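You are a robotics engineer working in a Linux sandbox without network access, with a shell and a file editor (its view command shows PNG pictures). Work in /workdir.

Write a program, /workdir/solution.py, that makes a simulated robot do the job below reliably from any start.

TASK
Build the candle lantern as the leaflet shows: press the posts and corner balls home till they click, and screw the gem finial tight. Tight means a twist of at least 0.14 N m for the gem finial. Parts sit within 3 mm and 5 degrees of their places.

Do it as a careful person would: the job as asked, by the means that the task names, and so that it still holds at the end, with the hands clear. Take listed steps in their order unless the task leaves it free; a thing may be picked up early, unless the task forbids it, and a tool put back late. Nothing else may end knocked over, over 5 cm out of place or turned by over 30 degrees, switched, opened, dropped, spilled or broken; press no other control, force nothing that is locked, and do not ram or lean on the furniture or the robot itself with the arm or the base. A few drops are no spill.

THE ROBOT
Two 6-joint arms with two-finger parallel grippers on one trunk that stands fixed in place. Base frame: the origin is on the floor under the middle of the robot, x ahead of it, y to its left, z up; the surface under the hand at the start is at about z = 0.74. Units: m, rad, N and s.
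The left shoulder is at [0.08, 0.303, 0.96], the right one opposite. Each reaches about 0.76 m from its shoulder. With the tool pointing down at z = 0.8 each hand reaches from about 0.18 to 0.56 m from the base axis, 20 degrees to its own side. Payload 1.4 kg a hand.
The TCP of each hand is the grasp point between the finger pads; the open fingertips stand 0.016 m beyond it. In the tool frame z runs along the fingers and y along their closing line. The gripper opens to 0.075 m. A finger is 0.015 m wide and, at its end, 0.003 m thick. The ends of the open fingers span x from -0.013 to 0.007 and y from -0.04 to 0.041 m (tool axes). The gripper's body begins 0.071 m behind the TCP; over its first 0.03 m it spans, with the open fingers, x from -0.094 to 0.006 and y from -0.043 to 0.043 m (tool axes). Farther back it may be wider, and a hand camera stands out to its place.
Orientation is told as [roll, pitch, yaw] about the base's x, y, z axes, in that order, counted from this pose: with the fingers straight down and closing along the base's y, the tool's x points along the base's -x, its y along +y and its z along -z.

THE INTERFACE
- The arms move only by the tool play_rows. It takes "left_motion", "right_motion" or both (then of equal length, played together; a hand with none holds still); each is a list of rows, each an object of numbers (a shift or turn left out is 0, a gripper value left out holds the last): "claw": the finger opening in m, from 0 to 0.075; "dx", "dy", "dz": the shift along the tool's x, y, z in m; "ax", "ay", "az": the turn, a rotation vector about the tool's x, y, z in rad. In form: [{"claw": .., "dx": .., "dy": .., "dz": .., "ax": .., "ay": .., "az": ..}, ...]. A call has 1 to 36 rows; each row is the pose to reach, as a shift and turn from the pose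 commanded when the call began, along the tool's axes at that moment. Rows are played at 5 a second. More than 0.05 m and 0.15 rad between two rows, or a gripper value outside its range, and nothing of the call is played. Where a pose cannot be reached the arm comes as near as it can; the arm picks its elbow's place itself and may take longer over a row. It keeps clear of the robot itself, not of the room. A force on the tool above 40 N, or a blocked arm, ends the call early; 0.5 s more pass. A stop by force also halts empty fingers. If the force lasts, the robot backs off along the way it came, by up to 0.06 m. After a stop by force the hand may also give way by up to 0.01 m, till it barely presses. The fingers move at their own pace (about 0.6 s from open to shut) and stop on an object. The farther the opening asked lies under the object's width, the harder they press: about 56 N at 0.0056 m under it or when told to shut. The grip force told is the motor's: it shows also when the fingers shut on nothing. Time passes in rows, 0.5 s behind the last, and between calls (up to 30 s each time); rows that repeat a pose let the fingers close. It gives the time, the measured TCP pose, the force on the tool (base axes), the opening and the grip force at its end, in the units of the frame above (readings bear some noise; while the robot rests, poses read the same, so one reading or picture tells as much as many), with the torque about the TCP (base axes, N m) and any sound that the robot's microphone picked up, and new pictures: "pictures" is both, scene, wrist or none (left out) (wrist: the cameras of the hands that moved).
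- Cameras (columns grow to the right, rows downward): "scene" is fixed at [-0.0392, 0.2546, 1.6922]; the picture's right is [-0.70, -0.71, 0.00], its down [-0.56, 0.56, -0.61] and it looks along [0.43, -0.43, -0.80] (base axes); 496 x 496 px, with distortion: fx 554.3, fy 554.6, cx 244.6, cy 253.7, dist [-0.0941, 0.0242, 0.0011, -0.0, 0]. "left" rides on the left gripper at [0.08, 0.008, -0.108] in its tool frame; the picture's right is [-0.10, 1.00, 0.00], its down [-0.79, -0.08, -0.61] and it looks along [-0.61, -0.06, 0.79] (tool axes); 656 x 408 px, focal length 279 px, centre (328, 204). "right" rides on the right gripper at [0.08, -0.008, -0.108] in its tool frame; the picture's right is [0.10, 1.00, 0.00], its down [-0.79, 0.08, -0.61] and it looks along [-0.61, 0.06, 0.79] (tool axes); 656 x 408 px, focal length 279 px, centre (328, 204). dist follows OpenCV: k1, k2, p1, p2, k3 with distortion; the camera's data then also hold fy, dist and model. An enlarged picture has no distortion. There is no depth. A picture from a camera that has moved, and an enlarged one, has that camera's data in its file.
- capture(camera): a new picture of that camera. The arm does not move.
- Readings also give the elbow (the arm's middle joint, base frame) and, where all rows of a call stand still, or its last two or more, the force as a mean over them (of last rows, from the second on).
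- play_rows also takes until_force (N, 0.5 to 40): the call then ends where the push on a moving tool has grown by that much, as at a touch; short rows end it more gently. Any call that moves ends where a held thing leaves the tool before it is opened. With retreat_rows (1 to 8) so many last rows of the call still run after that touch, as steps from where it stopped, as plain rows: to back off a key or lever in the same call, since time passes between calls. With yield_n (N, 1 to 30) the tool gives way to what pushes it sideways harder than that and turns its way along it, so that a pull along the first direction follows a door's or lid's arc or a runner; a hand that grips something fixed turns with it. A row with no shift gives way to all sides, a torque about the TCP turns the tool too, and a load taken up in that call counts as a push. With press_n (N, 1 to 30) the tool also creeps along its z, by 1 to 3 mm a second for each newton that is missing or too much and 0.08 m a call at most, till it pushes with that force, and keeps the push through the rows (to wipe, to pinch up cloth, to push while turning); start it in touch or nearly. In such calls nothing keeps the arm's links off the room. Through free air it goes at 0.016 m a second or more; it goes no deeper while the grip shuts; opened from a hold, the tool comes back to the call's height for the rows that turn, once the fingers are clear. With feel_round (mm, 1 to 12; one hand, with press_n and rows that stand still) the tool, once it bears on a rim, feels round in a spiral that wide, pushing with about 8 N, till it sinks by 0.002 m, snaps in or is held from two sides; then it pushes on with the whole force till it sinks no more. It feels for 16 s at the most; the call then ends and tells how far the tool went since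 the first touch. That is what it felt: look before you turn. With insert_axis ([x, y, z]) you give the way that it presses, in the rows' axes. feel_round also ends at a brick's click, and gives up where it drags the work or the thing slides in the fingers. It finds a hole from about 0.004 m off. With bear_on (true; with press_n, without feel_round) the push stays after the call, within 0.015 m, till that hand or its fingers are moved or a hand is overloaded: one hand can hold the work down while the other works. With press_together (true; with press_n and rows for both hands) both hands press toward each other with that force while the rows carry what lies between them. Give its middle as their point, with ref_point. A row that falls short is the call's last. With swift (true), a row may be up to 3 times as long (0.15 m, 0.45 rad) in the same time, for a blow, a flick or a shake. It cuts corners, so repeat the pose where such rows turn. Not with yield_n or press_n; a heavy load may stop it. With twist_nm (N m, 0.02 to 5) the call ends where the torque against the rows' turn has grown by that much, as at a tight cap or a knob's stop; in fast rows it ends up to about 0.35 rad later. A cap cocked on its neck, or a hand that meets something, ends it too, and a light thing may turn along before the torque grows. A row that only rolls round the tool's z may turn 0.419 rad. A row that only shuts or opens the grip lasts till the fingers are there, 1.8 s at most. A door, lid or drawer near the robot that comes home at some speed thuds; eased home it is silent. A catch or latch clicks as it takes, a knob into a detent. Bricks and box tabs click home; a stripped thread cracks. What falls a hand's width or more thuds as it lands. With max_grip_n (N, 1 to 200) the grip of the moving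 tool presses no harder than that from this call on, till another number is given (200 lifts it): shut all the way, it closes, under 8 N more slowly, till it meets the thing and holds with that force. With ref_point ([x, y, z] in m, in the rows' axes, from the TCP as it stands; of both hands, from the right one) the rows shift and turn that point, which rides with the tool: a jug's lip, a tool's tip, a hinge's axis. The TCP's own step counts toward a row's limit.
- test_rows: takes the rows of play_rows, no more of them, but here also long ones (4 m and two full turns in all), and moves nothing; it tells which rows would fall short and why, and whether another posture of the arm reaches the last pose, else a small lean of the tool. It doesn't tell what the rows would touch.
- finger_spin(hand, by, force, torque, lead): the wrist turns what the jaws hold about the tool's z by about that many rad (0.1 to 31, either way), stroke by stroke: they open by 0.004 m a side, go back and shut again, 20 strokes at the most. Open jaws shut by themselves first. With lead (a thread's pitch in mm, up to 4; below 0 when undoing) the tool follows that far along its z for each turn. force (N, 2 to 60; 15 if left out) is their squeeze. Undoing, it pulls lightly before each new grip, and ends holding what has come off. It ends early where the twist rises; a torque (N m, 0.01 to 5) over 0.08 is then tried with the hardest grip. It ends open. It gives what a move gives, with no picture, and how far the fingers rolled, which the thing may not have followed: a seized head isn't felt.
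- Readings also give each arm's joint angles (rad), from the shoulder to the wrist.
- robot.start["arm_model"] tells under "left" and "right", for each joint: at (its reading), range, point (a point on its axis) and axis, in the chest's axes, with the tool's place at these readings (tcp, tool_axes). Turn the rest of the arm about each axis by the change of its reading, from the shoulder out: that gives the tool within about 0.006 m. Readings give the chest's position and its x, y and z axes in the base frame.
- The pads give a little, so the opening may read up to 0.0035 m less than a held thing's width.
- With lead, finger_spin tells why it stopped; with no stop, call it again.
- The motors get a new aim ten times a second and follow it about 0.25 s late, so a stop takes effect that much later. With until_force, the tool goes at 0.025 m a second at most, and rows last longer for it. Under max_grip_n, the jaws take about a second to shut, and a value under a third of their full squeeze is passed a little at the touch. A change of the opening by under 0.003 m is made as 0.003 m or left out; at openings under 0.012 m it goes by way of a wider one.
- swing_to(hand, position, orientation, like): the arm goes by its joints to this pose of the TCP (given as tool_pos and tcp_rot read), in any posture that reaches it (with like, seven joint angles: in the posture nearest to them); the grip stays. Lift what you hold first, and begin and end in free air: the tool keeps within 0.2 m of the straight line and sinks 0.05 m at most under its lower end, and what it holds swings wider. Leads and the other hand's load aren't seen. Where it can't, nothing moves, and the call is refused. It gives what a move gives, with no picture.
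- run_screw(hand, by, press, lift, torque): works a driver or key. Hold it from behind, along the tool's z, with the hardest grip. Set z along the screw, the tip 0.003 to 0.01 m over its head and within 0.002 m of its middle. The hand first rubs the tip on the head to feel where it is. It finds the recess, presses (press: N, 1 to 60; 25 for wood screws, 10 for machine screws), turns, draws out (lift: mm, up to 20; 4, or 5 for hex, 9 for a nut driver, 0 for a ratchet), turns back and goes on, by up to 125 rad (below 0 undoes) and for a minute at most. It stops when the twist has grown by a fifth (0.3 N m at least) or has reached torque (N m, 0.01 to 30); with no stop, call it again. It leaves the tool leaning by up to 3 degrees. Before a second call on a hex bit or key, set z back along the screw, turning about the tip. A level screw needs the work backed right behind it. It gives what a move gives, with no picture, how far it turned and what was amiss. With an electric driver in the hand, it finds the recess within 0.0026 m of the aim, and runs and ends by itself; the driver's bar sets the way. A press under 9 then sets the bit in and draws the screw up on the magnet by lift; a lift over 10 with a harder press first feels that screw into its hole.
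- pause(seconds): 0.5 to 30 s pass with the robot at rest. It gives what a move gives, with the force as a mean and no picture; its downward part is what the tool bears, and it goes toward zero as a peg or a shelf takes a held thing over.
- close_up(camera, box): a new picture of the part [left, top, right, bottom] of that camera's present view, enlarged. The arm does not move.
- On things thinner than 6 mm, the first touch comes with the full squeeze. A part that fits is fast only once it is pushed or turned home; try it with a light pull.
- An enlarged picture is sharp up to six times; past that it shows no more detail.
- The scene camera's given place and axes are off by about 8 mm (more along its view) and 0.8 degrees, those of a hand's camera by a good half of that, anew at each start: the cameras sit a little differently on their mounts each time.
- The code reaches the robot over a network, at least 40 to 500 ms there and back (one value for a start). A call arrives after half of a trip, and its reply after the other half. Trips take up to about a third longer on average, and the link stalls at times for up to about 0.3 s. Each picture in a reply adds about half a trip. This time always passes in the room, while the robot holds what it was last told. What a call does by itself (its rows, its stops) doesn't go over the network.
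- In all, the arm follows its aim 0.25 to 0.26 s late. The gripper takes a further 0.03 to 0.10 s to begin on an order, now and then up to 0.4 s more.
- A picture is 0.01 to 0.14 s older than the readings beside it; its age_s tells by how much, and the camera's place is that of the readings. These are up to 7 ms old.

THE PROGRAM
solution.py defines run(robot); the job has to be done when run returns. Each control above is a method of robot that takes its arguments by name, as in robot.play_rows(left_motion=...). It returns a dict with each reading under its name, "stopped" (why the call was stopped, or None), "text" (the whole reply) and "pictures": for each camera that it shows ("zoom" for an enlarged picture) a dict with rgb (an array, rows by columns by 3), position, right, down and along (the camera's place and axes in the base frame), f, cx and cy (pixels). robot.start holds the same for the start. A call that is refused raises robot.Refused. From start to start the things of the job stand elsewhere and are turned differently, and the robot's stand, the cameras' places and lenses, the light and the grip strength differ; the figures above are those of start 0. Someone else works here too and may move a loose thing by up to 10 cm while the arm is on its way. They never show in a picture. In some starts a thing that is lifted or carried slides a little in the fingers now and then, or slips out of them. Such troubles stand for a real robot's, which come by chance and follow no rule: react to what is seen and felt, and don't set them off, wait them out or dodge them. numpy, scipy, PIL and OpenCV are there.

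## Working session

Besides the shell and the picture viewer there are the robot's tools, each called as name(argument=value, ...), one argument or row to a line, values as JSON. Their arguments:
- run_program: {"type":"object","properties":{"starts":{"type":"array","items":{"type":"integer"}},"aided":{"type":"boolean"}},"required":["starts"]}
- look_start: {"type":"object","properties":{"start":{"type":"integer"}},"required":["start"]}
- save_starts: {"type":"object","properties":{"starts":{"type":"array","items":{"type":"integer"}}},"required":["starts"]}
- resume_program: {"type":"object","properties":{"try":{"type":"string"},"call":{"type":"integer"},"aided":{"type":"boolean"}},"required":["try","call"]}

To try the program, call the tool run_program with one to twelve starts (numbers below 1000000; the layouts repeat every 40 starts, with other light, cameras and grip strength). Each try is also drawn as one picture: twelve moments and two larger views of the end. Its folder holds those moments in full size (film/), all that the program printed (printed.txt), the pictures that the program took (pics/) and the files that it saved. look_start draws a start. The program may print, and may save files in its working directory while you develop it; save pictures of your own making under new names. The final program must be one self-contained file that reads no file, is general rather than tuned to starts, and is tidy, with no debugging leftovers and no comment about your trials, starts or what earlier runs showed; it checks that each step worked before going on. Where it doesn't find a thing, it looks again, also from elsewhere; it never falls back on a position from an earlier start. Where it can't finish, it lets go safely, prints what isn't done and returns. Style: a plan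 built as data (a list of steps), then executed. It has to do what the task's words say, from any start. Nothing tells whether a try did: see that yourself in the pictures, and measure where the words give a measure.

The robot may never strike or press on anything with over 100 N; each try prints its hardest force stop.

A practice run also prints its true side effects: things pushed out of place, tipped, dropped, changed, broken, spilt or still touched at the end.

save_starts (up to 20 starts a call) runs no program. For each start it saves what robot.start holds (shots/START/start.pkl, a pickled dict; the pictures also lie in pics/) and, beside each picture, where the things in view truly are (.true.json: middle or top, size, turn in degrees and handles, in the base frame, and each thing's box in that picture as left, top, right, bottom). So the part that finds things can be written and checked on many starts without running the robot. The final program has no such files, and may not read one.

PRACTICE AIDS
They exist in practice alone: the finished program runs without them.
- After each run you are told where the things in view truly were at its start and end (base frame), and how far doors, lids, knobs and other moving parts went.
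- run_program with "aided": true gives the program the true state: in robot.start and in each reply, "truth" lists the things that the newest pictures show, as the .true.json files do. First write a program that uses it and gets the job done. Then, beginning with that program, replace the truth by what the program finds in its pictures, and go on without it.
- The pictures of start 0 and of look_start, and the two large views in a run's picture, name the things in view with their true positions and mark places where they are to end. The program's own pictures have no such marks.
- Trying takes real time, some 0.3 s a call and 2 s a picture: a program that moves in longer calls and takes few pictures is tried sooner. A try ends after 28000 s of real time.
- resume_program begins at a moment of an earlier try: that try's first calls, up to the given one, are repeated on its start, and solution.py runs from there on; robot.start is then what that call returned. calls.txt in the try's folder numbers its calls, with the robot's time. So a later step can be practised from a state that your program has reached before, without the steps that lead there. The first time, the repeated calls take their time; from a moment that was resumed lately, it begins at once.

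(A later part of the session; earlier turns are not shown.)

```bash
cd /workdir && cat src/k_skills.py
```

```text
# ---------------------------------------------------------------------------
# Handling the parts
# ---------------------------------------------------------------------------

class Handler(Station):
    def steer(self, arm, goal, point=(0, 0, 0), within=(1, 1, 2), stride=8 * MM, hop=0):
        """Brings the tool to a pose in free air, till a point that rides with it is within so many mm of its place, and
        tells how far off it is. With a hop it comes from above, so that the joints need not reverse to go on down."""
        aim = goal
        for attempt in range(4):
            if arm.glide(aim, stride, [raised(aim, hop)] if hop else []):
                raise Trouble(f"the {arm.name} hand was stopped ({arm.reply['stopped']})")
            miss = moved(goal, point) - moved(arm.pose(), point)
            close = np.abs(miss) < np.array(within) * MM
            if close.all() or np.linalg.norm(miss) > (8 if attempt else 13) * MM:
                break
            aim = pose(-miss * np.where(close, 1, 0.15)) @ goal
        return miss

    def approach(self, arm, part, grasp, gape):
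        """Comes up to a part with open fingers, looking on the way."""
        planned, far = part.pose() @ grasp, standoff(part.kind, grasp)
        self.travel(arm, backed(far)(planned), min(part.kind.width + gape, WIDEST))
        if part.parent is self.rack:
            self.look(arm, [self.rack])
        for distance in (far - 14 * MM, 0):
            seen = self.look(arm, [part], [arm])[part]
            shift = gap(part.pose() @ grasp, planned)
            if not seen and part.parent not in self.arms:
                arm.glide(backed(far)(planned))
                self.lose(part)
            if part.kind is BALL and np.linalg.norm(shift[3:]) > 5 * DEG:
                grasp = inv(part.pose()) @ pose(part.pose()[:3, 3], planned[:3, :3]) @ pose(-BALL.pad)
                shift = gap(part.pose() @ grasp, planned)
            if np.linalg.norm(shift[:3]) > 15 * MM or np.linalg.norm(shift[3:]) > 14 * DEG:
                arm.glide(backed(far)(planned))
                raise Trouble(f"the {part.name} lies otherwise than it seemed")
            within = (1.5, 1.5, 7) if distance else (0.8, 0.8, 1) if part.parent in self.arms else (1.2, 1.2, 1.5)
            miss = self.steer(arm, backed(distance)(part.pose() @ grasp), within=within)
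        if np.linalg.norm(miss) > 5 * MM or miss @ planned[:3, 2] > max(2.5 * MM, FINGER[0, 0] * MM - part.kind.pad[2] - 4 * MM):
            arm.glide(backed(far)(planned))
            raise Trouble(f"the fingers do not get round the {part.name}")
        return grasp

    def close(self, arm, part, grasp, askew=False):
        """Shuts the fingers on a part, which they centre and square up between them; lightly, if they come askew."""
        kind = part.kind
        widest = (part.parent.opening if part.parent in self.arms else kind.width) + (10 if askew else 1) * MM
        arm.grip(0, LIGHT_GRIP if askew else FULL_GRIP)
        if not kind.narrowest < arm.opening < widest:
            arm.grip(kind.width + GAPE)
            arm.glide(backed(standoff(kind, grasp))(arm.pose()))
            part.loosen(4 * part.play)
            raise Trouble(f"the fingers did not get hold of the {part.name}")
        pinch = grasp @ pose(kind.pad)
        step = gap(inv(arm.pose()) @ part.pose() @ pinch, pose(kind.pad)) * (1, 0, 1, kind is BALL, 1, kind is BALL)
        T = nudged(pose(kind.pad), step) @ inv(pinch)
        lever = carry(pose(kind.pad), T)
        cov, play = (lever @ spread(np.array(shifts) * MM, np.array(turns) * DEG) @ lever.T for shifts, turns in (
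            ((1.2, 0.3, 1.2), (8, 8, 8) if kind is BALL else (1, 2.5, 1)), ((1.5, 0.2, 1.5), (0.7, 3, 0.7))))
        part.put(arm, T, cov, play)
        arm.held = part

    def check_hold(self, arm, viewer=None):
        """Looks at what the hand holds: it may have slid in the fingers, or out of them."""
        part, viewer = arm.held, viewer or arm
        part.loosen(0.05 * part.play)
        if arm.opening < 0.75 * part.kind.narrowest:
            self.lose(part)
        seen = self.look(viewer, [part])[part]
        if not seen and (viewer is arm or seen is not None):
            part.loosen(16 * part.play)
            self.look(viewer, [part])

    def pick(self, arm, part, grasp, gape, slant):
        """A part that is taken askew swings into line with the fingers as it comes free."""
        kind = part.kind
        height = max(0.035, kind.entry + HOVER) if part.parent is self.plinth else 0.035
        grasp = kind.slanted(self.approach(arm, part, kind.slanted(grasp, slant), gape), -slant)
        self.close(arm, part, grasp, bool(slant))
        arm.glide(raised(arm.pose(), height), 6 * MM)
        if slant:
            arm.grip(None)
            part.loosen(part.play)
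        self.check_hold(arm)

    def let_go(self, arm):
        """Opens the fingers and draws the hand back from the part, in a way that the arm can go."""
        part = arm.held
        distance, arm.held = standoff(part.kind, inv(part.T)), None
        arm.grip(part.kind.width + SLACK)
        start = arm.pose()
        for way in (UP - start[:3, 2], UP, -start[:3, 2]):
            arm.glide(pose(unit(way) * distance) @ start, 8 * MM)
            if np.linalg.norm(gap(arm.pose(), start)[:3]) > 0.7 * distance:
                break

    def ways_down(self, arm, places):
        """Choices for setting the held part down at one of the (pose, further cost) pairs, turned in any way."""
        room, part, choices = self.room(), arm.held, []
        count = 1 if part.kind is PLINTH else 24
        for place, further in places:
            turned = np.array([swivelled(k * 15 * DEG, moved(place, part.kind.middle)) @ place for k in range(count)])
            costs = place_costs(room, arm, part.kind, turned, inv(part.T)[None])[:, 0] + further
            choices += [Choice(cost, arm, [raised(T, 0.03) @ inv(part.T), T @ inv(part.T)], T) for cost, T in zip(costs, turned)]
        return choices

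    def put_down(self, arm, choices=None):
        """Sets the held part on free ground: unless told where, as it rests best if the hand allows, else as it is held."""
        part, kind = arm.held, arm.held.kind
        choices = choices or self.ways_down(arm, [
            (place, further) for attitude, further in ((kind.rests[0], 0), (part.pose(), 20))
            for place in stands(self.room(), [arm], self.front, kind, attitude)])
        choice = self.choose(choices)
        if not choice:
            raise Trouble(f"there is no place to put the {part.name} down")
        self.travel(arm, choice.tools[0])
        self.check_hold(arm)
        self.steer(arm, raised(choice.details, 0.012) @ inv(part.T), part.T[:3, 3], (4, 4, 4))
        arm.glide(raised(choice.details, -2.5 * MM) @ inv(part.T), 4 * MM, touching=True)
        there = part.pose()
        self.let_go(arm)
        part.put(self.belief, pose(np.r_[there[:2, 3], choice.details[2, 3]], choice.details[:3, :3]),
                 spread(3 * MM, 4 * DEG), spread(2.5 * MM, 3 * DEG))
        return self.look(arm, [part])[part] or self.lose(part)

    def meet(self, giver, options, costs):
        """Brings the held part to where the other hand can come to one of the options, and tells which."""
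        choice = self.choose(meetings(self.room(), giver, self.other(giver), options, costs, self.rng), 10)
        if not choice:
            raise Trouble(f"the hands cannot meet at the {giver.held.name}")
        self.travel(giver, choice.tools[0])
        self.check_hold(giver)
        return choice.details

    def offers(self, giver, values):
        """The grasps in which the other hand could take the held part, and the cost of going on in that way."""
        part, kind = giver.held, giver.held.kind
        square = yawed(0 if kind.spins else math.atan2(*part.T[1, :2]))
        options = (inv(square) @ kind.turns[:, None] @ kind.grasps).reshape(-1, 4, 4)
        costs = np.tile(values + awkwardness(kind) + HAND_OVER, len(kind.turns))
        usable = costs < NEVER
        costs[usable] += crowding(kind, inv(part.T), options[usable])
        return options, costs

    def hand_over(self, giver, options, costs):
        """Passes the held part to the other hand."""
        taker, part, kind = self.other(giver), giver.held, giver.held.kind
        grasp = self.meet(giver, options, costs)
        grasp = self.approach(taker, part, grasp, GAPE)
        distance = standoff(kind, inv(part.T))
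        self.close(taker, part, grasp)
        giver.held = None
        giver.grip(kind.width + GAPE)
        giver.glide(backed(distance)(giver.pose()), 8 * MM)
        self.look(giver, [part])
        self.check_hold(taker)

    def inspect(self, arm):
        """Shows the underside of the held part to the other hand's camera."""
        viewer, part = self.other(arm), arm.held
        ways = itertools.product(np.arange(0, 2 * math.pi, 0.5), (0.45, 0.65))
        options = np.array([backed(0.04)(tool_pose((0, 0, 0), yaw, math.pi - tilt)) for yaw, tilt in ways])
        option = self.meet(arm, options, crowding(part.kind, inv(part.T), options))
        self.travel(viewer, part.pose() @ option, 30 * MM)
        self.look(viewer, [part])
        if self.unsure(part):
            raise Trouble(f"the hole of the {part.name} does not show")

    def unsure(self, ball):
        """Whether it is still open which way the hole of a held ball points."""
        across = ball.pose()[:3, :2]
        return np.trace(across.T @ self.belief.relation(ball, ball.parent)[1][3:, 3:] @ across) > (4 * DEG) ** 2

    def routes(self, kind, seat, without, roundabout=True):
        """For each arm and grasp, the cost of getting a part into its seat from there; roundabout, also by way of the
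        table or the other hand. Gives also the places on the table, each with the cost of going on from there."""
        room, places = self.room(without=without), []
        own = values = {arm: place_costs(room, arm, kind, seat @ kind.turns, kind.grasps).min(0) for arm in self.arms}
        if roundabout:
            for place in stands(room, self.arms, self.front, kind, np.eye(4)) if kind.stands and kind is not PLINTH else ():
                places.append((place, REGRASP + min((pick_costs(room, arm, kind, place) + own[arm]).min() for arm in self.arms)))
            own = values = {arm: np.min([own[arm]] + [place_costs(room, arm, kind, place @ kind.turns, kind.grasps).min(0) + further
                                                      for place, further in places], axis=0) for arm in self.arms}
            for _ in range(2):
                values = {arm: np.minimum(own[arm], (pair_costs(kind) + values[self.other(arm)]).min(1)) for arm in self.arms}
        return values, places

    def fetch(self, parts, seat):
        """Picks up the one of the parts that is easiest to bring into the seat."""
        kind = parts[0].kind
        for part in parts:
            self.settle(part)
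        for roundabout, gapes, most in ((False, [GAPE], REGRASP + 6), (True, [GAPE], 30), (True, [GAPE, SLACK], NEVER)):
            values, choices = self.routes(kind, seat, parts, roundabout)[0], []
            for part in parts:
                room, T = self.room(without=[part]), part.pose()
                for arm, gape, slant in itertools.product(self.arms, gapes, kind.slants):
                    costs = pick_costs(room, arm, kind, T, gape, slant) + np.minimum(values[arm], 60) + 3 * (gape < GAPE)
                    for k, g in zip(*np.unravel_index(np.argsort(costs, axis=None)[:min(150, (costs < most).sum())], costs.shape)):
                        grasp = kind.turns[k] @ kind.grasps[g]
                        tool = T @ kind.slanted(grasp, slant)
                        choices.append(Choice(costs[k, g], arm, [backed(standoff(kind, grasp))(tool), tool], (part, grasp, gape, slant)))
            choice = self.choose(choices)
            if choice:
                log("FETCH", choice.details[0].name, choice.arm.name, "cost %.1f" % choice.cost, "tilt %.0f" % (math.acos(-choice.tools[1][2, 2]) / DEG), choice.details[1][:3, 3] / MM, "slant", choice.details[3])
                return self.pick(choice.arm, *choice.details)
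        raise Trouble(f"no hand can take the {parts[0].name}")

    def regrasp(self, arm, seat, direct):
        """Passes the held part on, or stands it on the table, if that costs less than going to the seat as it is held."""
        values, places = self.routes(arm.held.kind, seat, ())
        options, costs = self.offers(arm, values[self.other(arm)])
        ways = self.ways_down(arm, places)
        down = min([way.cost for way in ways], default=NEVER)
        log("REGRASP direct %.1f down %.1f over %.1f" % (direct, down, costs.min()), arm.held.T[:3, 2])
        if direct <= min(down, costs.min(), NEVER - 1):
            return False
        if costs.min() < min(down, NEVER):
            self.hand_over(arm, options, costs)
        else:
            self.put_down(arm, ways if down < NEVER else None)
        return True


# ---------------------------------------------------------------------------
# Putting the lantern together
# ---------------------------------------------------------------------------

THREAD, PITCH = 6 * MM, 1 * MM      # of the stud that takes the finial
DOUBT = 1.0 * MM                    # beyond this, one camera does not tell well enough how a part stands to its seat
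TWIST = 0.17                        # N m; tight is 0.14


class Fitting:
    """A part in a hand, the seat that it is to go into, and the bodies beside the seat that guide it."""

    def __init__(self, arm, mate, seat, guides=()):
        self.arm, self.part, self.mate, self.seat, self.guides = arm, arm.held, mate, seat, list(guides)
        self.viewers, self.watched = [arm], False

    def tool(self, height, aside=(0, 0)):
        """The tool pose that has the part so high over its seat."""
        return pose(np.r_[aside, height]) @ self.mate.pose() @ self.seat @ inv(self.part.T)

    def miss(self):
        """How far the part is from its seat, as shift and turn."""
        return gap(self.part.pose(), self.mate.pose() @ self.seat)

    def point(self):
        return self.part.T[:3, 3]

    def doubt(self):
        """The deviation of the sideways miss."""
        return math.sqrt(np.linalg.eigvalsh(self.arm.belief.relation(self.part, self.mate)[1][:2, :2])[-1])


class Builder(Handler):
    def __init__(self, robot):
        super().__init__(robot)
        self.seated, self.clicked, self.target, self.bearing, self.resisted = {}, set(), None, 4.0, False

    def watch(self, fitting):
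        """Has the free hand's camera look on from the side; tells whether it has newly come to do so."""
        arm, part, entry = fitting.arm, fitting.part, fitting.part.kind.entry
        if fitting.watched:
            return False
        fitting.watched = True
        viewer = self.other(arm)
        points = np.vstack([moved(fitting.tool(height) @ part.T, skin(part.kind)[:8]) for height in (entry + 6 * MM, entry / 2)])
        rooms = [self.room(viewer, other_at=fitting.tool(height)) for height in (entry + HOVER, 0)]
        facing = part.pose()[:3, 1] if part.kind.deep else unit(arm.pose()[:3, 1] * (1, 1, 0))
        for T in lookouts(rooms, viewer, points, facing, (arm.shape, arm.pose()), self.rng):
            if viewer.reaches([T]):
                self.travel(viewer, T, None if viewer.opening < 20 * MM else 14 * MM)
                self.aim = arm.chain, arm.pose()
                fitting.viewers.append(viewer)
                return True
        return False

    def survey(self, fitting):
        """Looks how the held part stands to its seat; tells whether the seat is still there."""
        mate, seen = fitting.mate, []
        self.check_hold(fitting.arm)
        for viewer in fitting.viewers if mate is not self.belief else ():
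            seen.append(self.look(viewer, [mate], *([guide] for guide in fitting.guides))[mate])
            if viewer is not fitting.arm:
                self.check_hold(fitting.arm, viewer)
        return any(seen) or False not in seen

    def line_up(self, fitting, step, aside):
        """Brings the part just over its seat, by eye."""
        arm, within = fitting.arm, 0.7 * step.within / MM
        for attempt in range(4):
            there = self.survey(fitting)
            if fitting.mate is not self.belief and not (there and fitting.doubt() < DOUBT) and self.watch(fitting):
                there = self.survey(fitting)
            if not there:
                arm.glide(raised(arm.pose(), 0.02))
                self.lose(fitting.mate.root())
            miss = fitting.miss() - np.r_[aside, step.kind.entry, 0, 0, 0]
            log("ALIGN", miss / U, "doubt %.2f" % (fitting.doubt() / MM))
            if fitting.mate is not self.belief and fitting.doubt() > 2 * DOUBT:
                raise Trouble(f"no camera shows the seat for the {fitting.part.name}")
            if np.linalg.norm(miss[:2]) > 20 * MM:
                raise Trouble(f"the seat for the {fitting.part.name} has moved")
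            if attempt and np.linalg.norm(miss[:2]) < step.within and np.linalg.norm(miss[3:]) < 1.2 * DEG:
                return
            self.steer(arm, fitting.tool(step.kind.entry + 6 * MM, aside), fitting.point(), (within, within, 4), 5 * MM, 9 * MM)
        if np.linalg.norm(fitting.miss()[3:]) > 3 * DEG or np.linalg.norm(fitting.miss()[:2] - aside) > 3 * step.within:
            raise Trouble(f"the arm does not bring the {fitting.part.name} into line with its seat")

    def lower(self, fitting, height, aside):
        """Takes the part down to a height over its seat, or till it bears; tells how high it then is."""
        arm = fitting.arm
        for _ in range(20):
            before = fitting.miss()[2]
            goal = max(height, before - np.clip(12 * arm.give(fitting.point()), 10 * MM, 24 * MM))
            arm.glide(fitting.tool(goal, aside), 5 * MM, touching=True)
            if goal == height or before - fitting.miss()[2] < 3 * MM:
                break
        if fitting.miss()[2] > height + 3 * MM:
            arm.press(7, fitting.point())
        log("DOWN", fitting.miss() / U)
        return fitting.miss()[2]

    def insert(self, fitting, step):
        """Takes the part into the mouth of its seat, trying a little aside where it stands on the rim."""
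        entry = step.kind.entry
        for attempt in range(7):
            aside = turn(UP * 2.4 * attempt)[:2, 0] * min(max(attempt - 2, 0), 3) * 0.6 * MM
            if step.kind.deep or attempt == 2:
                self.watch(fitting)
            self.line_up(fitting, step, aside)
            if self.lower(fitting, max(entry - 9 * MM, -2 * MM), aside) < max(entry - 3.5 * MM, entry / 2):
                return
            self.survey(fitting)
            fitting.arm.glide(fitting.tool(entry + 12 * MM), 5 * MM)
        raise Trouble(f"the {fitting.part.name} does not go in")

    def set_in(self, fitting, step):
        """Takes the part all the way down, and presses it home if it is one that clicks."""
        arm, kind = fitting.arm, step.kind
        for height in (0.6 * kind.entry, 0.2 * kind.entry, -2 * MM, -2 * MM) if kind.deep else (-2 * MM,):
            if fitting.miss()[2] > max(height, 0) + 2 * MM:
                if kind.deep:
                    self.survey(fitting)
                self.lower(fitting, height, fitting.miss()[:2] * (not kind.deep))
        for force in step.pushes:
            if not arm.clicked and fitting.miss()[2] < 6 * MM and force * arm.give(fitting.point()) < 0.06:
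                arm.press(force, fitting.point())
                log("PUSHED", force, fitting.miss() / U, arm.clicked)
        self.survey(fitting)
        log("IN", fitting.miss() / U)
        if not (arm.clicked or kind.deep) and fitting.miss()[2] > (4.8 if step.pushes else 2.8) * MM:
            fitting.part.loosen(spread(0, 8 * DEG) if kind is BALL else fitting.part.play)
            raise Trouble(f"the {fitting.part.name} does not go home")
        if kind is FINIAL:
            arm.swivel(-FIRST_TURN, 0.1, self.bearing, fitting.point(), TWIST)
            fitting.seat = fitting.seat @ yawed(fitting.miss()[5])

    def release(self, fitting, fast):
        """Lets the part go and looks whether it sits in its seat, unless it is fast there."""
        arm, part, mate = fitting.arm, fitting.part, fitting.mate
        self.let_go(arm)
        if mate is self.belief:
            part.put(mate, fitting.seat, 2 * ON_TABLE, ON_TABLE)
            return self.look(arm, [part])[part] or self.lose(part)
        part.put(mate, fitting.seat, IN_SEAT if fast else spread(1.2 * MM, 1.5 * DEG), IN_SEAT)
        mate.root().loosen(0.1 * ON_TABLE)
        seen = [self.look(viewer, [mate], [part])[part] for viewer in fitting.viewers]
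        log("SEATED", seen, fitting.miss() / U)
        if False in seen and not any(seen) and not fast:
            self.lose(part)
        if not fast and (np.linalg.norm(fitting.miss()[:3]) > 4.5 * MM or tilt_of(inv(fitting.seat) @ part.T) > 7 * DEG):
            raise Trouble(f"the {part.name} does not sit in its seat")
        part.expect(mate, fitting.seat, [0.5 * MM] * 3 + [DEG, DEG, 1 if part.kind is FINIAL else DEG])

    def fit_in(self, step, mate, seat):
        """One move towards getting a part into a seat; tells whether it is in."""
        kind, there = step.kind, mate.pose() @ seat
        arm = next((arm for arm in self.arms if arm.held), None)
        if not arm:
            loose = [body for body in self.located() if body.kind is kind and body not in self.seated.values()]
            self.fetch([body for body in loose if body.parent is mate is not self.belief] or loose, there)
            return False
        self.check_hold(arm)
        costs = place_costs(self.room(), arm, kind, there @ kind.turns, inv(arm.held.T)[None])[:, 0]
        log("PLACE costs", np.sort(costs)[:3])
        if costs.min() > REGRASP + 3 and self.regrasp(arm, there, costs.min()):
            return False
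        if kind is BALL and self.unsure(arm.held):
            self.inspect(arm)
            log("INSPECT", arm.held.T[:3, 2])
            return False
        guides = [body for body in self.located() if body.parent is mate and body.kind is step.guide
                  and np.linalg.norm((body.T - seat)[:2, 3]) < 0.08]
        fittings = [Fitting(arm, mate, seat @ T, guides) for T in kind.turns]
        choice = self.choose([Choice(cost, arm, [fitting.tool(kind.entry + HOVER), fitting.tool(0)], fitting)
                              for cost, fitting in zip(costs, fittings)])
        if not choice:
            self.regrasp(arm, there, NEVER)
            raise Trouble(f"the {fittings[0].part.name} cannot be brought to its seat as it was held")
        fitting = choice.details
        self.travel(arm, choice.tools[0])
        arm.clicked = False
        try:
            self.insert(fitting, step)
            self.set_in(fitting, step)
        except (Trouble, self.robot.Refused):
            if not (arm.held and arm.clicked):
                arm.glide(raised(arm.pose(), max(0, choice.tools[0][2, 3] - arm.pose()[2, 3])), 6 * MM)
                raise
        if arm.clicked:
            self.clicked.add(fitting.part)
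        self.release(fitting, fitting.part in self.clicked)
        self.seated[step.name] = fitting.part
        return True

    def press_home(self, step):
        """Presses with the fingertips on a part that sits in its seat, till it clicks."""
        part = self.seated[step.name]
        top = UP * part.kind.corners[:, 2].max()
        choice = self.choose([choice for arm in self.arms for choice in pokes(self.room(), arm, moved(part.pose(), top))])
        if not choice:
            raise Trouble(f"no hand can press on the {part.name}")
        arm, tool = choice.arm, pose(R=choice.tools[1][:3, :3]) @ pose(-FINGERTIP)
        self.travel(arm, choice.tools[0], TIPS)
        for height in (16 * MM, 5 * MM):
            if self.look(arm, [part.parent], [part])[part] is False:
                del self.seated[step.name]
                self.lose(part)
            self.steer(arm, pose(moved(part.pose(), top) + UP * height) @ tool, FINGERTIP, (0.8, 0.8, 4), 5 * MM, 9 * MM)
        arm.clicked = False
        arm.glide(pose(moved(part.pose(), top) - UP * 3 * MM) @ tool, 4 * MM, touching=True)
        for force in step.pushes[1:]:
            if not arm.clicked:
                arm.press(force, FINGERTIP)
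                log("POKED", force, (moved(arm.pose(), FINGERTIP) - moved(part.pose(), top)) / MM, arm.clicked)
        arm.glide(raised(arm.pose(), 0.03), 6 * MM)
        arm.grip(14 * MM)
        if not arm.clicked:
            del self.seated[step.name]
            raise Trouble(f"the {part.name} does not click")
        self.clicked.add(part)

    def assemble(self, step):
        """One move towards having a part in its seat, and clicked home if it is one that clicks."""
        if step.name not in self.seated:
            self.fit_in(step, self.bodies[step.mate], step.seat)
        elif step.pushes:
            self.press_home(step)
        return step.name in self.seated and (not step.pushes or self.seated[step.name] in self.clicked)

    def tighten(self, step):
        """One stroke on the finial; tells whether it is down on the roof and tight."""
        finial, roof = self.bodies["finial"], self.bodies[step.mate]
        if finial.parent is not roof:
            self.seated = {name: part for name, part in self.seated.items() if part is not finial}
            self.fit_in(step, roof, raised(step.seat, THREAD))
            return False
        room = self.room(without=[finial])
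        choice = self.choose([choice for arm in self.arms for choice in strokes(room, arm, finial)])
        if not choice:
            raise Trouble("no hand can turn the finial")
        grasp, angle = choice.details
        self.close(choice.arm, finial, self.approach(choice.arm, finial, grasp, GAPE))
        fitting = Fitting(choice.arm, roof, step.seat)
        tight = self.turn_down(fitting, angle)
        fitting.seat = raised(step.seat, np.clip(fitting.miss()[2], 0, THREAD)) @ yawed(fitting.miss()[5])
        self.release(fitting, True)
        return tight

    def turn_down(self, fitting, angle):
        """Turns the held finial. Near the end it goes in short pieces, and bears harder if the lantern goes along.
        It is tight when it is down, has met the twist, and meets it again as soon as it is turned on."""
        arm, roof = fitting.arm, fitting.mate
        while angle > 20 * DEG:
            free = (fitting.miss()[2] - 0.9 * MM) / PITCH * 2 * math.pi
            piece, before = min(angle, max(free, 45 * DEG)), roof.pose()
            met, turned = arm.swivel(-piece, 0.12 if free > piece / 2 else 0.06, self.bearing, fitting.point(), TWIST)
            self.plinth.loosen(spread(0, (0, 0, 4 * DEG)))
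            self.look(arm, [fitting.part], [roof])
            log("TURNED", met, turned / DEG, fitting.miss() / U, "roof %.1f" % (gap(roof.pose(), before)[5] / DEG), arm.clicked)
            angle += turned
            again, self.resisted = self.resisted, met
            if met and again and abs(turned) < 15 * DEG:
                return fitting.miss()[2] < 1.2 * MM
            if gap(roof.pose(), before)[5] < -6 * DEG:
                self.bearing = min(self.bearing + 6, 22)
        return False

    def work_place(self):
        """The place for the plinth at which upright hands reach over the whole lantern with most ease."""
        here = pose(self.plinth.pose()[:3, 3] * (1, 1, 0) + TABLE * UP, yawed(yaw_of(self.plinth.pose()))[:3, :3])
        moves = np.array([(0, 0, 0)] + list(itertools.product(np.arange(0.31, 0.46, 0.01) - here[0, 3],
                                                              np.arange(-0.1, 0.101, 0.01), np.arange(-2, 3) * 12 * DEG)))
        places = np.array([nudged(here, np.r_[x, y, 0, 0, 0, yaw]) for x, y, yaw in moves])
        foot = np.array(list(itertools.product(*[np.linspace(-0.07, 0.07, 8)] * 2, (0,))))
        ground = self.room(without=[self.plinth]).heights(foot @ places[:, :3, :3].transpose(0, 2, 1) + places[:, None, :3, 3])
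        overhang = self.front - (foot @ places[:, 0, :3].T + places[:, 0, 3]).min(0)
        costs = np.where((ground[..., 4].max(1) > TABLE + MM) | (overhang > 0), NEVER, 5 + 25 * np.linalg.norm(moves * (1, 1, 0.1), axis=1))
        costs[0] = 0
        for kind, seat in HIGH_SEATS:
            tools = places[:, None] @ raised(seat, kind.entry + HOVER) @ kind.turns @ tool_pose((0, 0, kind.top))
            source = next(body for body in self.located() if body.kind is kind).pose()[:3, 3]
            costs += np.min([np.minimum(0.012 / np.maximum(arm.chain.solve(tools)[1].max(1), 0.001) ** 2, 25)
                             + 3 * (np.linalg.norm((source - arm.chain.base)[:2]) > 0.47) for arm in self.arms], axis=0)
        log("WORK PLACE", moves[costs.argmin()], "cost %.1f, staying %.1f" % (costs.min(), costs[0]))
        return places[costs.argmin()] if costs.argmin() else None

    def bring_near(self, step):
        """Moves the plinth only if the hands would not reach well over it where it stands."""
        if self.plinth.parent is self.belief:
            self.target = self.work_place()
        return self.target is None or self.fit_in(step, self.belief, self.target)
```

```bash
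cd /workdir && cat src/i_station.py src/h_room.py
```

```text
# ---------------------------------------------------------------------------
# The work station: getting about, looking and searching
# ---------------------------------------------------------------------------

KIT = {"plinth": PLINTH, "rack": FULL_RACK, "tray": TRAY, "frame": FRAME, "roof": ROOF, "cup": CUP, "candle": CANDLE,
       "finial": FINIAL, **{f"ball {n}": BALL for n in (1, 2, 3, 4)}, **{f"post {n}": POST for n in (1, 2, 3, 4)},
       "mirror": MIRROR, **{f"pane {n}": PANE for n in (1, 2, 3)}}
LEAFLET = Shape().solid([(x, y, z) for y in (-900, 900) for x, z in ((155, 0), (293, 260), (400, 0), (400, 260))])
UNSEEN = Shape().solid(box_corners((160, 700), (-900, 900), (740, 880))).add(LEAFLET, pose((0.33, 0, TABLE)))
TABLE_SPOTS = np.array(list(itertools.product(np.arange(0.13, 0.66, 0.02), np.arange(-0.8, 0.7, 0.02), (TABLE + 0.015,))))
ON_TABLE = spread(np.array([2.5, 2.5, 0.1]) * MM, np.array([0.05, 0.05, 2.5]) * DEG)
PUSHED = spread(np.array([20, 20, 1]) * MM, np.array([0.4, 0.4, 12]) * DEG)
IN_SEAT = spread(0.4 * MM, 1.2 * DEG)
SURE = {FULL_RACK: 0.46, RACK: 0.45, TRAY: 0.38, BALL: 0.45, PLINTH: 0.52, FINIAL: 0.52}

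# What is left of a body that is no longer seen: where it was, and what may still stand there.
Trace = collections.namedtuple("Trace", "parent middle ghosts")
# One way to do a thing: what it costs, the arm, the tool poses that it takes, and what else belongs to it.
Choice = collections.namedtuple("Choice", "cost arm tools details")


def edgewise(camera, body, shift, angle):
    """A pane that is seen edge-on tells little of how it lies in its own plane: a spread of this much in that plane.
    For all else, none."""
    T = body.pose()
    flat = body.kind in (MIRROR, PANE) and abs(unit(T[:3, 3] - camera.pose()[:3, 3]) @ T[:3, 1]) < 0.25
    return flat * both(T) @ spread(shift * (X + Z), angle * Y) @ both(T).T


class Station:
    def __init__(self, robot):
        self.robot, self.belief, self.rng = robot, Belief(), np.random.default_rng(0)
        self.arms = [Arm(robot, self.belief, name) for name in ("right", "left")]
        self.bodies = {name: Body(self.belief, kind, name) for name, kind in KIT.items()}
        self.plinth, self.rack, self.stocked = self.bodies["plinth"], self.bodies["rack"], False
        self.lost, self.aim, self.shunned = {}, None, []
        self.front = math.inf   # the table is known to reach this near to the robot
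        for arm in self.arms:
            arm.grip(14 * MM)
            self.look(arm, [arm])

    def other(self, arm):
        return self.arms[arm is self.arms[0]]

    def located(self):
        return [body for body in self.bodies.values() if body.root().parent]

    def missing(self):
        return [body for body in self.bodies.values() if not body.parent]

    def lose(self, body):
        """Gives up where a body is; it will be searched for around there."""
        ghosts = [(thing.shape, thing.pose()) for thing in self.located() if body in thing.line()]
        middle, parent, body.parent = moved(body.pose(), body.kind.middle), body.parent, None
        if parent in self.arms:
            parent.held, parent, ghosts = None, None, []
        self.lost[body] = Trace(parent, middle, ghosts)
        raise Trouble(f"the {body.name} is not where it should be")

    # Getting about

    def room(self, arm=None, without=(), other_at=None):
        """What stands on the table; for a given arm also the other arm, where it is or with its tool at a pose."""
        things = [(body.shape, body.pose()) for body in self.located()
                  if body not in without and body.root().parent is self.belief]
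        things += [ghost for trace in self.lost.values() for ghost in trace.ghosts]
        things.append((LEAFLET, pose(self.rack.T[:3, 3])) if self.rack.parent else (UNSEEN, np.eye(4)))
        other = arm and self.other(arm)
        return Room(things, other and other.obstacle(other.pose() if other_at is None else other_at), self.shunned)

    def travel(self, arm, T, claw=None):
        """Takes the tool to T along a free path."""
        self.aim = arm.chain, T
        room = self.room(arm)
        early = claw if room.clearance(arm.chain, arm.posture()[None], arm.spheres(claw))[0] > 0 else None
        path = room.path(arm.chain, arm.posture(), arm.chain.solve(T)[0], arm.spheres(early), self.rng)
        if path is None:
            raise Trouble(f"the {arm.name} arm finds no free way")
        stopped = arm.swing([arm.joints_for(arm.chain.tool(q))[0] for q in path], early)
        if stopped or np.linalg.norm(gap(T, arm.pose())[:3]) > 15 * MM:
            raise Trouble(f"the {arm.name} arm did not arrive ({stopped})")
        if claw != early:
            arm.grip(claw)

    def park(self, arm):
        side = np.sign(arm.chain.base[1])
        T = tool_pose((0.23, 0.54 * side, 1.0), 0.9 * side)
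        if np.linalg.norm(gap(T, arm.pose())[:3]) > 0.05:
            self.travel(arm, T)

    def choose(self, choices, tries=30):
        """The cheapest choice that the robot agrees to, if any; a refusal also counts against the choices like it."""
        choices = [choice for choice in choices if choice.cost < NEVER]
        costs, ends = np.array([choice.cost for choice in choices]), np.array([choice.tools[-1] for choice in choices])
        for _ in range(min(tries, len(choices))):
            best = costs.argmin()
            _, arm, tools, _ = choices[best]
            if not self.other(arm).held:
                self.park(self.other(arm))
            if arm.reaches(tools):
                return choices[best]
            costs += 2 * likeness(ends, tools[-1]) * [choice.arm is arm for choice in choices]
            costs[best] = math.inf

    # Looking

    def screens(self, camera, body, T=None):
        """All that may stand between a camera and a body."""
        eye = camera.pose()[:3, 3]
        middle, radius = (body.pose()[:3, 3], 0.05) if body in self.arms else (
            moved(body.pose() if T is None else T, body.kind.middle), body.kind.radius)
        screens = [(arm.shape, arm.pose(), (0.8 if arm.camera is camera else 2) * MM)
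                   for arm in self.arms if arm is not body and np.linalg.norm(arm.pose()[:3, 3] - eye) < 0.45]
        screens.append((STAND, np.eye(4), 0))
        for thing in self.located():
            centre = moved(thing.pose(), thing.kind.middle)
            nearest = eye + (middle - eye) * np.clip((centre - eye) @ (middle - eye) / np.sum((middle - eye) ** 2), 0, 1)
            if thing is not body and np.linalg.norm(centre - nearest) < radius + thing.kind.radius and thing.kind is not TRAY:
                screens.append((thing.shape, thing.pose(), -MM if thing is getattr(body, "parent", None) else 0.6 * MM))
        return screens

    def learn(self, camera, body, fit):
        """Takes a fit into the belief; a body that is not where it was thought to be has shifted."""
        if body.kind is BALL and fit.T[:3, 2] @ body.pose()[:3, 2] < 0.97:
            body.T = pose(body.T[:3, 3], (inv(body.parent.pose()) @ fit.T)[:3, :3])
            body.loosen(spread(0, 10 * DEG))
        sight = fit.T[:3, 3] - camera.pose()[:3, 3]
        bias = spread(0.1 * MM, 0.15 * DEG) + block_diag(0.004 ** 2 * np.outer(sight, sight), np.zeros((3, 3)))
        soften = np.linalg.inv(np.eye(6) + fit.info @ (bias + edgewise(camera, body, 2 * MM, 2 * DEG)))
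        info, pull = soften @ fit.info, soften @ (fit.info @ gap(fit.T, body.pose()) + fit.pull)
        for looser in (1, 4, 25, 0):
            H, cov = self.belief.relation(body, camera)
            weighed = np.linalg.solve(np.eye(6) + info @ cov, pull)
            fit.surprise = weighed @ cov @ weighed
            if fit.surprise < 22 or not looser or body in self.arms:
                break
            for shifted in {body, body.root()}:
                shifted.loosen(looser * shifted.play)
        self.belief.update(H, info, pull)

    def measure(self, camera, picture, body, strict=False):
        """Fits a body to the picture near where it is expected. None if it is out of sight, else whether it is there."""
        cov, screens = 3 * self.belief.relation(body, camera)[1] + spread(0.5 * MM, 0.5 * DEG), self.screens(camera, body)
        play = np.zeros((6, 6))
        for link in {body, body.root()} if body not in self.arms else ():
            outer = carry(link.pose(), body.pose()) @ both(link.parent.pose())
            play += outer @ link.play @ outer.T
        sure = SURE.get(body.kind, 0.56)
        stiffness = edgewise(camera, body, 0.4 / MM, 0.6 / DEG)
        near, far = (np.linalg.inv(np.linalg.inv(cov + more * play) + stiffness) for more in (1, 12))
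        fit = fit_part(picture, camera.pose(), body, body.pose(), near, screens)
        if fit.support < sure + 0.1 and fit.seen > 0.12:
            farther = fit_part(picture, camera.pose(), body, body.pose(), far, screens)
            fit = farther if farther.support > max(sure, fit.support + 0.08) else fit
        self.fit = fit  #dev
        if fit.seen < (0.4 if strict and fit.support < 0.7 else 0.12):
            return None
        there = bool(fit.support > sure - (0 if strict else 0.12))
        if there:
            self.learn(camera, body, fit)
        return there

    def look(self, arm, *groups, strict=False):
        """One close picture for each group of bodies; tells for each body what measure does."""
        seen = {}
        for group in groups:
            points = [moved(body.pose(), np.vstack(body.shape.corners[:2] + body.shape.corners[4:6] if body in self.arms
                                                   else body.shape.corners)) for body in group]
            picture = arm.camera.shoot(np.vstack(points), 4.5)
            for body in group:
                seen[body] = self.measure(arm.camera, picture, body, strict)
        return seen

    # Searching

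    def vacant(self, spots):
        """Whether a thing that is still missing could lie at each spot."""
        free = np.all((spots[:, :2] > TABLE_SPOTS[0, :2]) & (spots[:, :2] < TABLE_SPOTS[-1, :2]), axis=1)
        for body in self.located():
            if body.parent is self.belief and body.kind not in (RACK, TRAY):
                free &= np.linalg.norm(spots - moved(body.T, body.kind.middle), axis=1) > 0.6 * body.kind.radius
        return free & (LEAFLET.distance(spots - self.rack.T[:3, 3]) > 0 if self.rack.parent else True)

    def examine(self, camera, wide, body, guess):
        """The best fit of a missing body to a close picture of a place, over all the ways that it can lie."""
        kind, middle = body.kind, moved(guess, body.kind.middle)
        picture, guesses = wide, [guess]
        if kind.radius < 0.12:
            picture = camera.shoot(middle + 1.2 * kind.radius * np.vstack([np.eye(3), -np.eye(3)]))
            near = sightings(picture, camera.pose(), kind, kind.rests,
                             lambda spots: np.linalg.norm(spots - middle, axis=1) < 8 * MM + 0.25 * kind.radius)
            guesses = [T for _, T in near[:2 * len(kind.rests)]] or guesses
        J = camera.jacobian()[3:5]
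        askew, sight = math.sqrt(np.trace(J @ self.belief.cov @ J.T)), middle - camera.pose()[:3, 3]
        lean = math.hypot(askew, (0.5 if kind in FLAT else 9) * DEG)
        cov = spread(2 * MM + 0.02 * kind.radius, (lean, lean, 6 * DEG))
        cov[:3, :3] += np.outer(sight, sight) * (0.02 ** 2 + askew ** 2)
        screens = self.screens(camera, body, guess)
        fits = [(fit_part(picture, camera.pose(), body, T, cov, screens, 2), T) for T in guesses]
        fit, T = max(fits, key=lambda entry: entry[0].evidence)
        T = min([T] + [T @ echo for echo in kind.echoes], key=lambda place: np.linalg.norm(gap(fit.T, place)[:3]))
        self.picture, self.fit = picture, fit  #dev
        fit.colour = picture.share(kind.tint, picture.project(moved(inv(camera.pose()) @ fit.T, kind.core)))
        return fit, T, picture

    def identify(self, camera, wide, bodies, rests):
        """Looks in a picture for missing bodies of one kind."""
        kind = bodies[0].kind
        for score, guess in sightings(wide, camera.pose(), kind, kind.rests[:rests], self.vacant)[:len(bodies) + 3]:
            middle = moved(guess, kind.middle)[None]
            hidden = any(shape.hides(moved(inv(T), camera.pose()[:3, 3]), moved(inv(T), middle), 2 * MM)[0]
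                         for shape, T, _ in self.screens(camera, bodies[0], guess)) and kind.radius < 0.12
            if score < 0.3 or hidden or not self.vacant(middle)[0]:
                continue
            fit, T, picture = self.examine(camera, wide, bodies[0], guess)
            if fit.support > SURE.get(kind, 0.6) and fit.seen > (0.4 if kind.radius > 0.12 else 0.6) and fit.colour > 0.65:
                body, flat = bodies.pop(0), kind in FLAT
                if self.lost.pop(body, None) and kind is PLINTH:
                    same = min((pose(R=R) for R in QUARTERS), key=lambda quarter: abs(yaw_of(inv(body.T) @ T @ quarter)))
                    T, fit = T @ same, fit_part(picture, camera.pose(), body, fit.T @ same, IN_SEAT, ())
                lean = (0.05 if flat else 8) * DEG
                body.put(self.belief, T, spread((0.05, 0.05, (0.1 if flat else 5) * MM), (lean, lean, 15 * DEG)),
                         ON_TABLE if flat else spread(2.5 * MM, 3 * DEG))
                self.learn(camera, body, fit)
                if kind is FULL_RACK:
                    body.kind = RACK
                    for post, hole in zip([post for post in self.missing() if post.kind is POST], POST_HOLES):
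                        post.put(body, hole, IN_SEAT)
                if not bodies:
                    return

    def look_again(self, arm, wide, body):
        """A body that seemed gone may be found at its old place from another side, or near it with all that it bears."""
        (body.parent, middle, ghosts), before, camera = self.lost[body], body.T, arm.camera
        shown = body in self.located() and camera.lens.shows(moved(inv(camera.pose()), middle), 40)
        found = shown and self.look(arm, [body], strict=True)[body]
        if shown and not found and len(ghosts) > 1 and body.parent is self.belief:
            whole = functools.reduce(lambda shape, ghost: shape.add(ghost[0], inv(ghosts[0][1]) @ ghost[1]), ghosts, Shape())
            fingers = [(arm.shape, arm.pose(), MM)]
            fit = max((fit_shape([wide], camera.pose(), whole, nudged(before, np.r_[x, y, 0, 0, 0, 0]), PUSHED, fingers)
                       for x, y in itertools.product((-0.05, 0, 0.05), repeat=2)), key=lambda entry: entry.evidence)
            log("WHOLE", fit.support, fit.seen, gap(fit.T, before) / U)
            body.T = nudged(before, gap(fit.T, before) * (1, 1, 0, 0, 0, 1))
            body.loosen(ON_TABLE)
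            found = self.look(arm, [body], strict=True)[body]
        if found:
            del self.lost[body]
        else:
            body.parent, body.T = None, before

    def stock_rack(self, camera, picture):
        """The rack's slots hold the panes; the golden one is the mirror."""
        view = inv(camera.pose()) @ self.rack.T
        gold = np.array([picture.share(GOLD, picture.project(moved(view @ slot, PANE.core))) for slot in PANE_SLOTS])
        self.stocked = np.sort(gold)[-1] > np.sort(gold)[-2] + 0.4
        panes = [body for body in self.bodies.values() if body.kind in (MIRROR, PANE)]
        for pane, slot in zip(panes, np.argsort(-gold)) if self.stocked else ():
            pane.put(self.rack, PANE_SLOTS[slot], spread(np.array([0.5, 2, 0.3]) * MM, np.array([0.2, 2.5, 0.6]) * DEG))

    def find_front(self, arm, picture):
        """Follows the bright table top from the rack towards the robot, as far as this picture shows it."""
        xs = self.rack.T[0, 3] - np.arange(0.14, 0.3, 0.004)
        spots = np.array(list(itertools.product(xs, np.arange(-0.5, 0.4, 0.01), (TABLE,))))
        shown = arm.camera.covers(arm.pose()[None], spots).reshape(len(xs), -1)
        bright = picture.share(TOP, picture.project(moved(inv(arm.camera.pose()), spots))[:, None]).reshape(len(xs), -1)
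        top = (bright * shown).sum(1) > np.maximum(7, 0.4 * shown.sum(1))
        self.front = min(self.front, xs[np.argmin(np.r_[top[2:], False]) + 1])

    def settle(self, body):
        """A loose thing rests on the table or on a mat."""
        T = body.pose()
        corners = moved(T, body.kind.corners)
        ground = Room([(mat.shape, mat.T) for mat in self.located() if mat.kind in (RACK, TRAY)]).heights(corners)[:, 0]
        above = corners[:, 2] - ground
        if body.parent is self.belief and np.ptp(ground) < MM and abs(above.min()) < 7 * MM:
            H = body.jacobian()[2:3] + np.cross(corners[above.argmin()] - T[:3, 3], UP) @ body.jacobian()[3:]
            info = np.array([[(1.2 * MM) ** -2]])
            self.belief.update(H, info, info[0] * -above.min())

    def viewpoints(self, arm):
        """Tool poses high over the table, and how well each shows each spot of it."""
        side, draw = np.sign(arm.chain.base[1]), self.rng.uniform
        tools = np.array([tool_pose(arm.chain.base * [1, 1, 0] + turn(UP * swing) @ (draw(0.2, 0.42), 0, draw(0.97, 1.05)),
                                    swing + draw(-1.8, 1.8), draw(-0.45, 0.2))
                          for swing in side * draw(-1.2, 1.0, 900)])
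        tools = tools[self.room().costs(arm.chain, tools, arm.spheres(), least=18 * MM) < 2][:200]
        distances = np.linalg.norm(TABLE_SPOTS - (tools @ arm.camera.T)[:, None, :3, 3], axis=-1)
        return [(arm, T) for T in tools], arm.camera.covers(tools, TABLE_SPOTS) * np.clip(2.6 - 4.5 * distances, 0, 1)

    def search(self, wanted):
        """Looks from one place after another till the wanted bodies are found."""
        if not wanted:
            return
        views, shown = zip(*(self.viewpoints(arm) for arm in self.arms if not arm.held))
        views, shown = sum(views, []), np.vstack(shown)
        eyes = np.array([(T @ arm.camera.T)[:3, 3] for arm, T in views])
        chances = 0.1 + np.exp(-np.sum((TABLE_SPOTS - (0.4, -0.12, TABLE)) ** 2 / np.array([0.2, 0.5, 1]) ** 2, axis=1))
        for trace in self.lost.values():
            chances += 30 * np.exp(-np.sum((TABLE_SPOTS - trace.middle)[:, :2] ** 2, axis=1) / 0.13 ** 2)
        for attempt in range(16):
            if all(body.parent for body in wanted):
                return
            best = (shown @ (chances * self.vacant(TABLE_SPOTS))).argmax()
            arm, T = views[best]
            chances *= 1 - 0.75 * shown[best]
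            shown[np.linalg.norm(eyes - eyes[best], axis=1) < 0.07] *= 0.4
            if not arm.reaches([T]):
                continue
            self.park(self.other(arm))
            self.travel(arm, T, None if arm.opening < 20 * MM else 14 * MM)
            wide = arm.camera.shoot()
            for body in self.located():
                if body.kind in FLAT:
                    self.measure(arm.camera, wide, body, strict=True)
            for body in list(self.lost):
                self.look_again(arm, wide, body)
            for kind in dict.fromkeys(body.kind for body in self.missing()):
                bodies = [body for body in self.missing() if body.kind is kind]
                if kind is MIRROR and self.rack.parent and not self.stocked:
                    self.stock_rack(arm.camera, wide)
                elif bodies and (self.rack.parent or kind in (PLINTH, FULL_RACK)) and (self.stocked or kind is not PANE):
                    self.identify(arm.camera, wide, bodies, 1 if kind is FINIAL else None)
            if self.rack.parent:
                self.find_front(arm, wide)
                log("FRONT", self.front / MM, (self.rack.T[0, 3] - self.front) / MM)
        if not all(body.parent for body in wanted):
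            raise Trouble("cannot find the " + ", ".join(body.name for body in wanted if not body.parent))


# ---------------------------------------------------------------------------
# Clearance and paths
# ---------------------------------------------------------------------------

CELL = 2.5 * MM
GRID_CORNER, GRID_SIZE = np.array([-0.15, -0.95]), np.array([420, 760])
MARGINS = np.array([0, 1, 2, 4, 6, 8, 12, 18, 24])
STAND = Shape().solid(box_corners((-80, 152), (-442, 442), (740, 862)))
STAND_AND_MARGIN = Shape().solid(box_corners((-90, 163), (-453, 453), (740, 875)))
NEVER = 1e6


@functools.lru_cache(maxsize=None)
def hand_spheres(opening):
    """Spheres (x, y, z, radius) in the tool frame that cover the hand at an opening in whole mm."""
    spheres = []
    for z in (16, 13, 10, 7, 3, -3, -11, -20, -28, -35, -48):
        back, inner, outer = (np.interp(-z, -FINGER[:, 0], FINGER[:, k]) for k in (1, 2, 3))
        for x in np.linspace(back, 7, min(7, 2 + int((7 - back) / 12))):
            faces = (inner, outer) if x in (back, 7) else (outer,)
            spheres += [(x, side * (opening / 2 + y), z, 0) for side in (1, -1) for y in faces]
    half = max(46, opening / 2 + 24) - 14
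    spheres += [(x, y, -68, 18) for x in np.linspace(-82, -8, 4) for y in np.linspace(-half, half, 4)]
    spheres += [(-52, 0, -100, 40), (-44, 0, -135, 34), (-44, 0, -170, 36), (-44, 0, -200, 36)]
    spheres += [(0, 0, -130, 10), (25, 0, -125, 10), (50, 0, -120, 10), (84, 0, -112, 24)]
    return np.array(spheres) * MM


@functools.lru_cache(maxsize=None)
def skin(kind):
    """Points on a part's outside."""
    corners = kind.corners[ConvexHull(kind.corners).vertices]
    points = np.array([a + (b - a) * k / 6 for a, b in itertools.combinations(corners, 2) for k in range(1, 6)])
    points = points[np.abs(kind.shape.distance(points)) < MM]
    return np.vstack([corners, points[np.unique(np.round(points / (16 * MM)), axis=0, return_index=True)[1]]])


class Room:
    """Height maps of the given (shape, pose) pairs on the table, widened by each of the margins. other is the
    second arm; shunned are (chain, tool pose) pairs that have not worked."""

    def __init__(self, things, other=None, shunned=()):
        self.other, self.shunned = other, shunned
        heights = np.full(GRID_SIZE, TABLE, np.float32)
        for shape, T in things + [(STAND_AND_MARGIN, np.eye(4))]:
            for planes, corners in zip(shape.solids, shape.corners):
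                self.paint(heights, planes @ inv(T), moved(T, corners))
        maps = [heights]
        for grow in np.diff(MARGINS):
            maps.append(cv2.dilate(maps[-1], cv2.getStructuringElement(cv2.MORPH_ELLIPSE, (2 * grow + 1,) * 2)))
        self.maps = np.stack(maps, -1).reshape(-1, len(maps))

    @staticmethod
    def paint(heights, planes, corners):
        low, high = (np.clip((bound[:2] - GRID_CORNER) / CELL + pad, 0, GRID_SIZE).astype(int)
                     for bound, pad in ((corners.min(0), -1), (corners.max(0), 3)))
        cells = np.stack(np.mgrid[low[0]:high[0], low[1]:high[1]], -1) * CELL + GRID_CORNER
        rise = np.where(np.abs(planes[:, 2]) < 1e-4, 1e-4, planes[:, 2])
        bounds = -(cells @ planes[:, :2].T + planes[:, 3] - 0.4 * CELL * np.linalg.norm(planes[:, :2], axis=1)) / rise
        top = np.where(rise > 0, bounds, corners[:, 2].max()).min(-1)
        bottom = np.where(rise < 0, bounds, corners[:, 2].min()).max(-1)
        patch = heights[low[0]:high[0], low[1]:high[1]]
        patch[:] = np.maximum(patch, np.where(top >= bottom, top, 0))

    def heights(self, points):
        cells = np.clip(np.rint((points[..., :2] - GRID_CORNER) / CELL), 0, GRID_SIZE - 1).astype(np.int32)
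        return self.maps[cells[..., 0] * GRID_SIZE[1] + cells[..., 1]]

    def clearance(self, chain, q, spheres):
        """The least distance of the arm, with these spheres in its tool frame, to anything, at each posture."""
        joints, _, T = chain.frames(q)
        limbs = joints[:, 3:4] + (joints[:, 2:3] - joints[:, 3:4]) * np.array([0, 0.2, 0.4, 0.6])[:, None]
        points = np.concatenate([spheres[:, :3] @ T[:, :3, :3].transpose(0, 2, 1) + T[:, None, :3, 3], limbs], 1)
        radii = np.r_[spheres[:, 3], [38 * MM] * 4]
        free = np.minimum(points[..., 2:].astype(np.float32) - self.heights(points), (MARGINS + 0.4) * CELL).max(-1)
        bulky, upper = np.flatnonzero(spheres[:, 3]), unit(joints[:, 2:3] - joints[:, 1:2])
        out = points[:, bulky] - joints[:, 1:2]
        aside = out - upper * np.clip((out * upper).sum(-1, keepdims=True), 0, chain.upper)
        own = np.minimum(np.linalg.norm(aside, axis=-1) - 42 * MM, np.linalg.norm(points[:, bulky] - chain.base, axis=-1) - 60 * MM)
        free[:, bulky] = np.minimum(free[:, bulky], own)
        if self.other:
            shape, place, limbs = self.other
            near = np.linalg.norm(T[:, :3, 3] - place[:3, 3], axis=1) < 0.55
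            there = points[near].reshape(-1, 3)
            apart = np.minimum(shape.distance(moved(inv(place), there)),
                               np.linalg.norm(there[:, None] - limbs, axis=-1).min(1) - 42 * MM)
            free[near] = np.minimum(free[near], apart.reshape(-1, len(radii)))
        return (free - radii).min(1)

    def costs(self, chain, tools, spheres, lifts=(), least=0.3 * MM):
        """How awkward each tool pose is, if it must also be reached when shifted by each of the lifts."""
        shape, tools = tools.shape[:-2], tools.reshape(-1, 4, 4)
        q, room = chain.solve(tools)
        for lift in lifts:
            room = np.minimum(room, chain.solve(lift(tools))[1] + 0.035)
        costs = np.full(len(tools), NEVER)
        reached = np.flatnonzero((room > 0.07) & (tools[:, 2, 3] - 0.12 * tools[:, 2, 2] > TABLE + 0.05))
        for batch in np.array_split(reached, 1 + len(reached) // 500):
            if len(batch):
                free = self.clearance(chain, q[batch], spheres)
                costs[batch] = np.where(free > least, 4 * MM / (np.abs(free) + MM) + 0.02 / room[batch] ** 2
                                        + 0.1 * q[batch, 4] ** 2, NEVER)
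        return (costs + sum(3 * likeness(tools, T) for owner, T in self.shunned if owner is chain)).reshape(shape)

    def blind(self, eyes, targets):
        """Whether something stands in the view from each eye to its target."""
        points = eyes[..., None, :] + (targets - eyes)[..., None, :] * np.linspace(0.1, 0.7, 10)[:, None]
        return (self.heights(points)[..., 1] > points[..., 2]).any(-1)

    def risk(self, chain, a, b, spheres, ends):
        """What it costs that the joint motion from a to b comes near things. The ends of the whole way are given as
        (tool position, clearance): close to them, less is asked."""
        q = np.linspace(a, b, 3 + int(np.abs(b - a).max() / 0.025))
        at, free = chain.tool(q)[:, :3, 3], self.clearance(chain, q, spheres)
        wanted, needed = (np.minimum(most, np.min([there + slope * np.linalg.norm(at - end, axis=1) for end, there in ends],
                                                  axis=0) - 1.5 * MM) for slope, most in ((0.2, 19 * MM), (0.01, 6 * MM)))
        return NEVER if (free < needed).any() else 200 * max(0, (wanted - free).max())

    def path(self, chain, start, goal, spheres, rng):
        """Postures that lead from start to goal, found on a small road map whose edges are checked on demand."""
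        nodes = np.array([start, goal])
        tools = chain.tool(nodes)
        ends = list(zip(tools[:, :3, 3], self.clearance(chain, nodes, spheres)))
        if not self.risk(chain, start, goal, spheres, ends):
            return [goal]
        for T, q in zip(tools, nodes):
            inward = unit((chain.base - T[:3, 3]) * [1, 1, 0])
            above = [raised(T, h) for h in (0.02, 0.04, 0.07, 0.1, 0.14, 0.18, 0.23)] + [backed(0.04)(T)]
            above += [nudged(T, np.r_[UP * rng.uniform(0.02, 0.3) + inward * rng.uniform(-0.07, 0.15) + rng.normal(0, 0.025, 3),
                                      np.cross(UP, inward) * rng.uniform(0, 0.5)]) for _ in range(24)]
            postures, room = chain.solve(np.array(above))
            nodes = np.vstack([nodes, postures[room > 0.03], [[q[0], 0.1, 1.3, 1.1, 0, 0], [q[0], 0.1, 1.4, 1.3, 0, q[5]]]])
        nodes = np.vstack([nodes[:2], nodes[2:][self.clearance(chain, nodes[2:], spheres) > 0]])
        at = chain.tool(nodes)[:, :3, 3]
        lengths = np.linalg.norm(at[:, None] - at, axis=-1) + 0.15 * np.linalg.norm(nodes[:, None] - nodes, axis=-1) + 0.04
        checked = np.eye(len(nodes), dtype=bool)
        while True:
            usable = lengths if checked.sum() < len(nodes) + 400 else np.where(checked, lengths, NEVER)
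            distance, before = dijkstra(usable, indices=0, return_predecessors=True)
            if distance[1] > NEVER / 2:
                return None
            route = [1]
            while route[0]:
                route.insert(0, before[route[0]])
            edge = next((edge for edge in zip(route, route[1:]) if not checked[edge]), None)
            if edge is None:
                return list(nodes[route[1:]])
            lengths[edge] += self.risk(chain, *nodes[list(edge)], spheres, ends)
            checked[edge] = True
```

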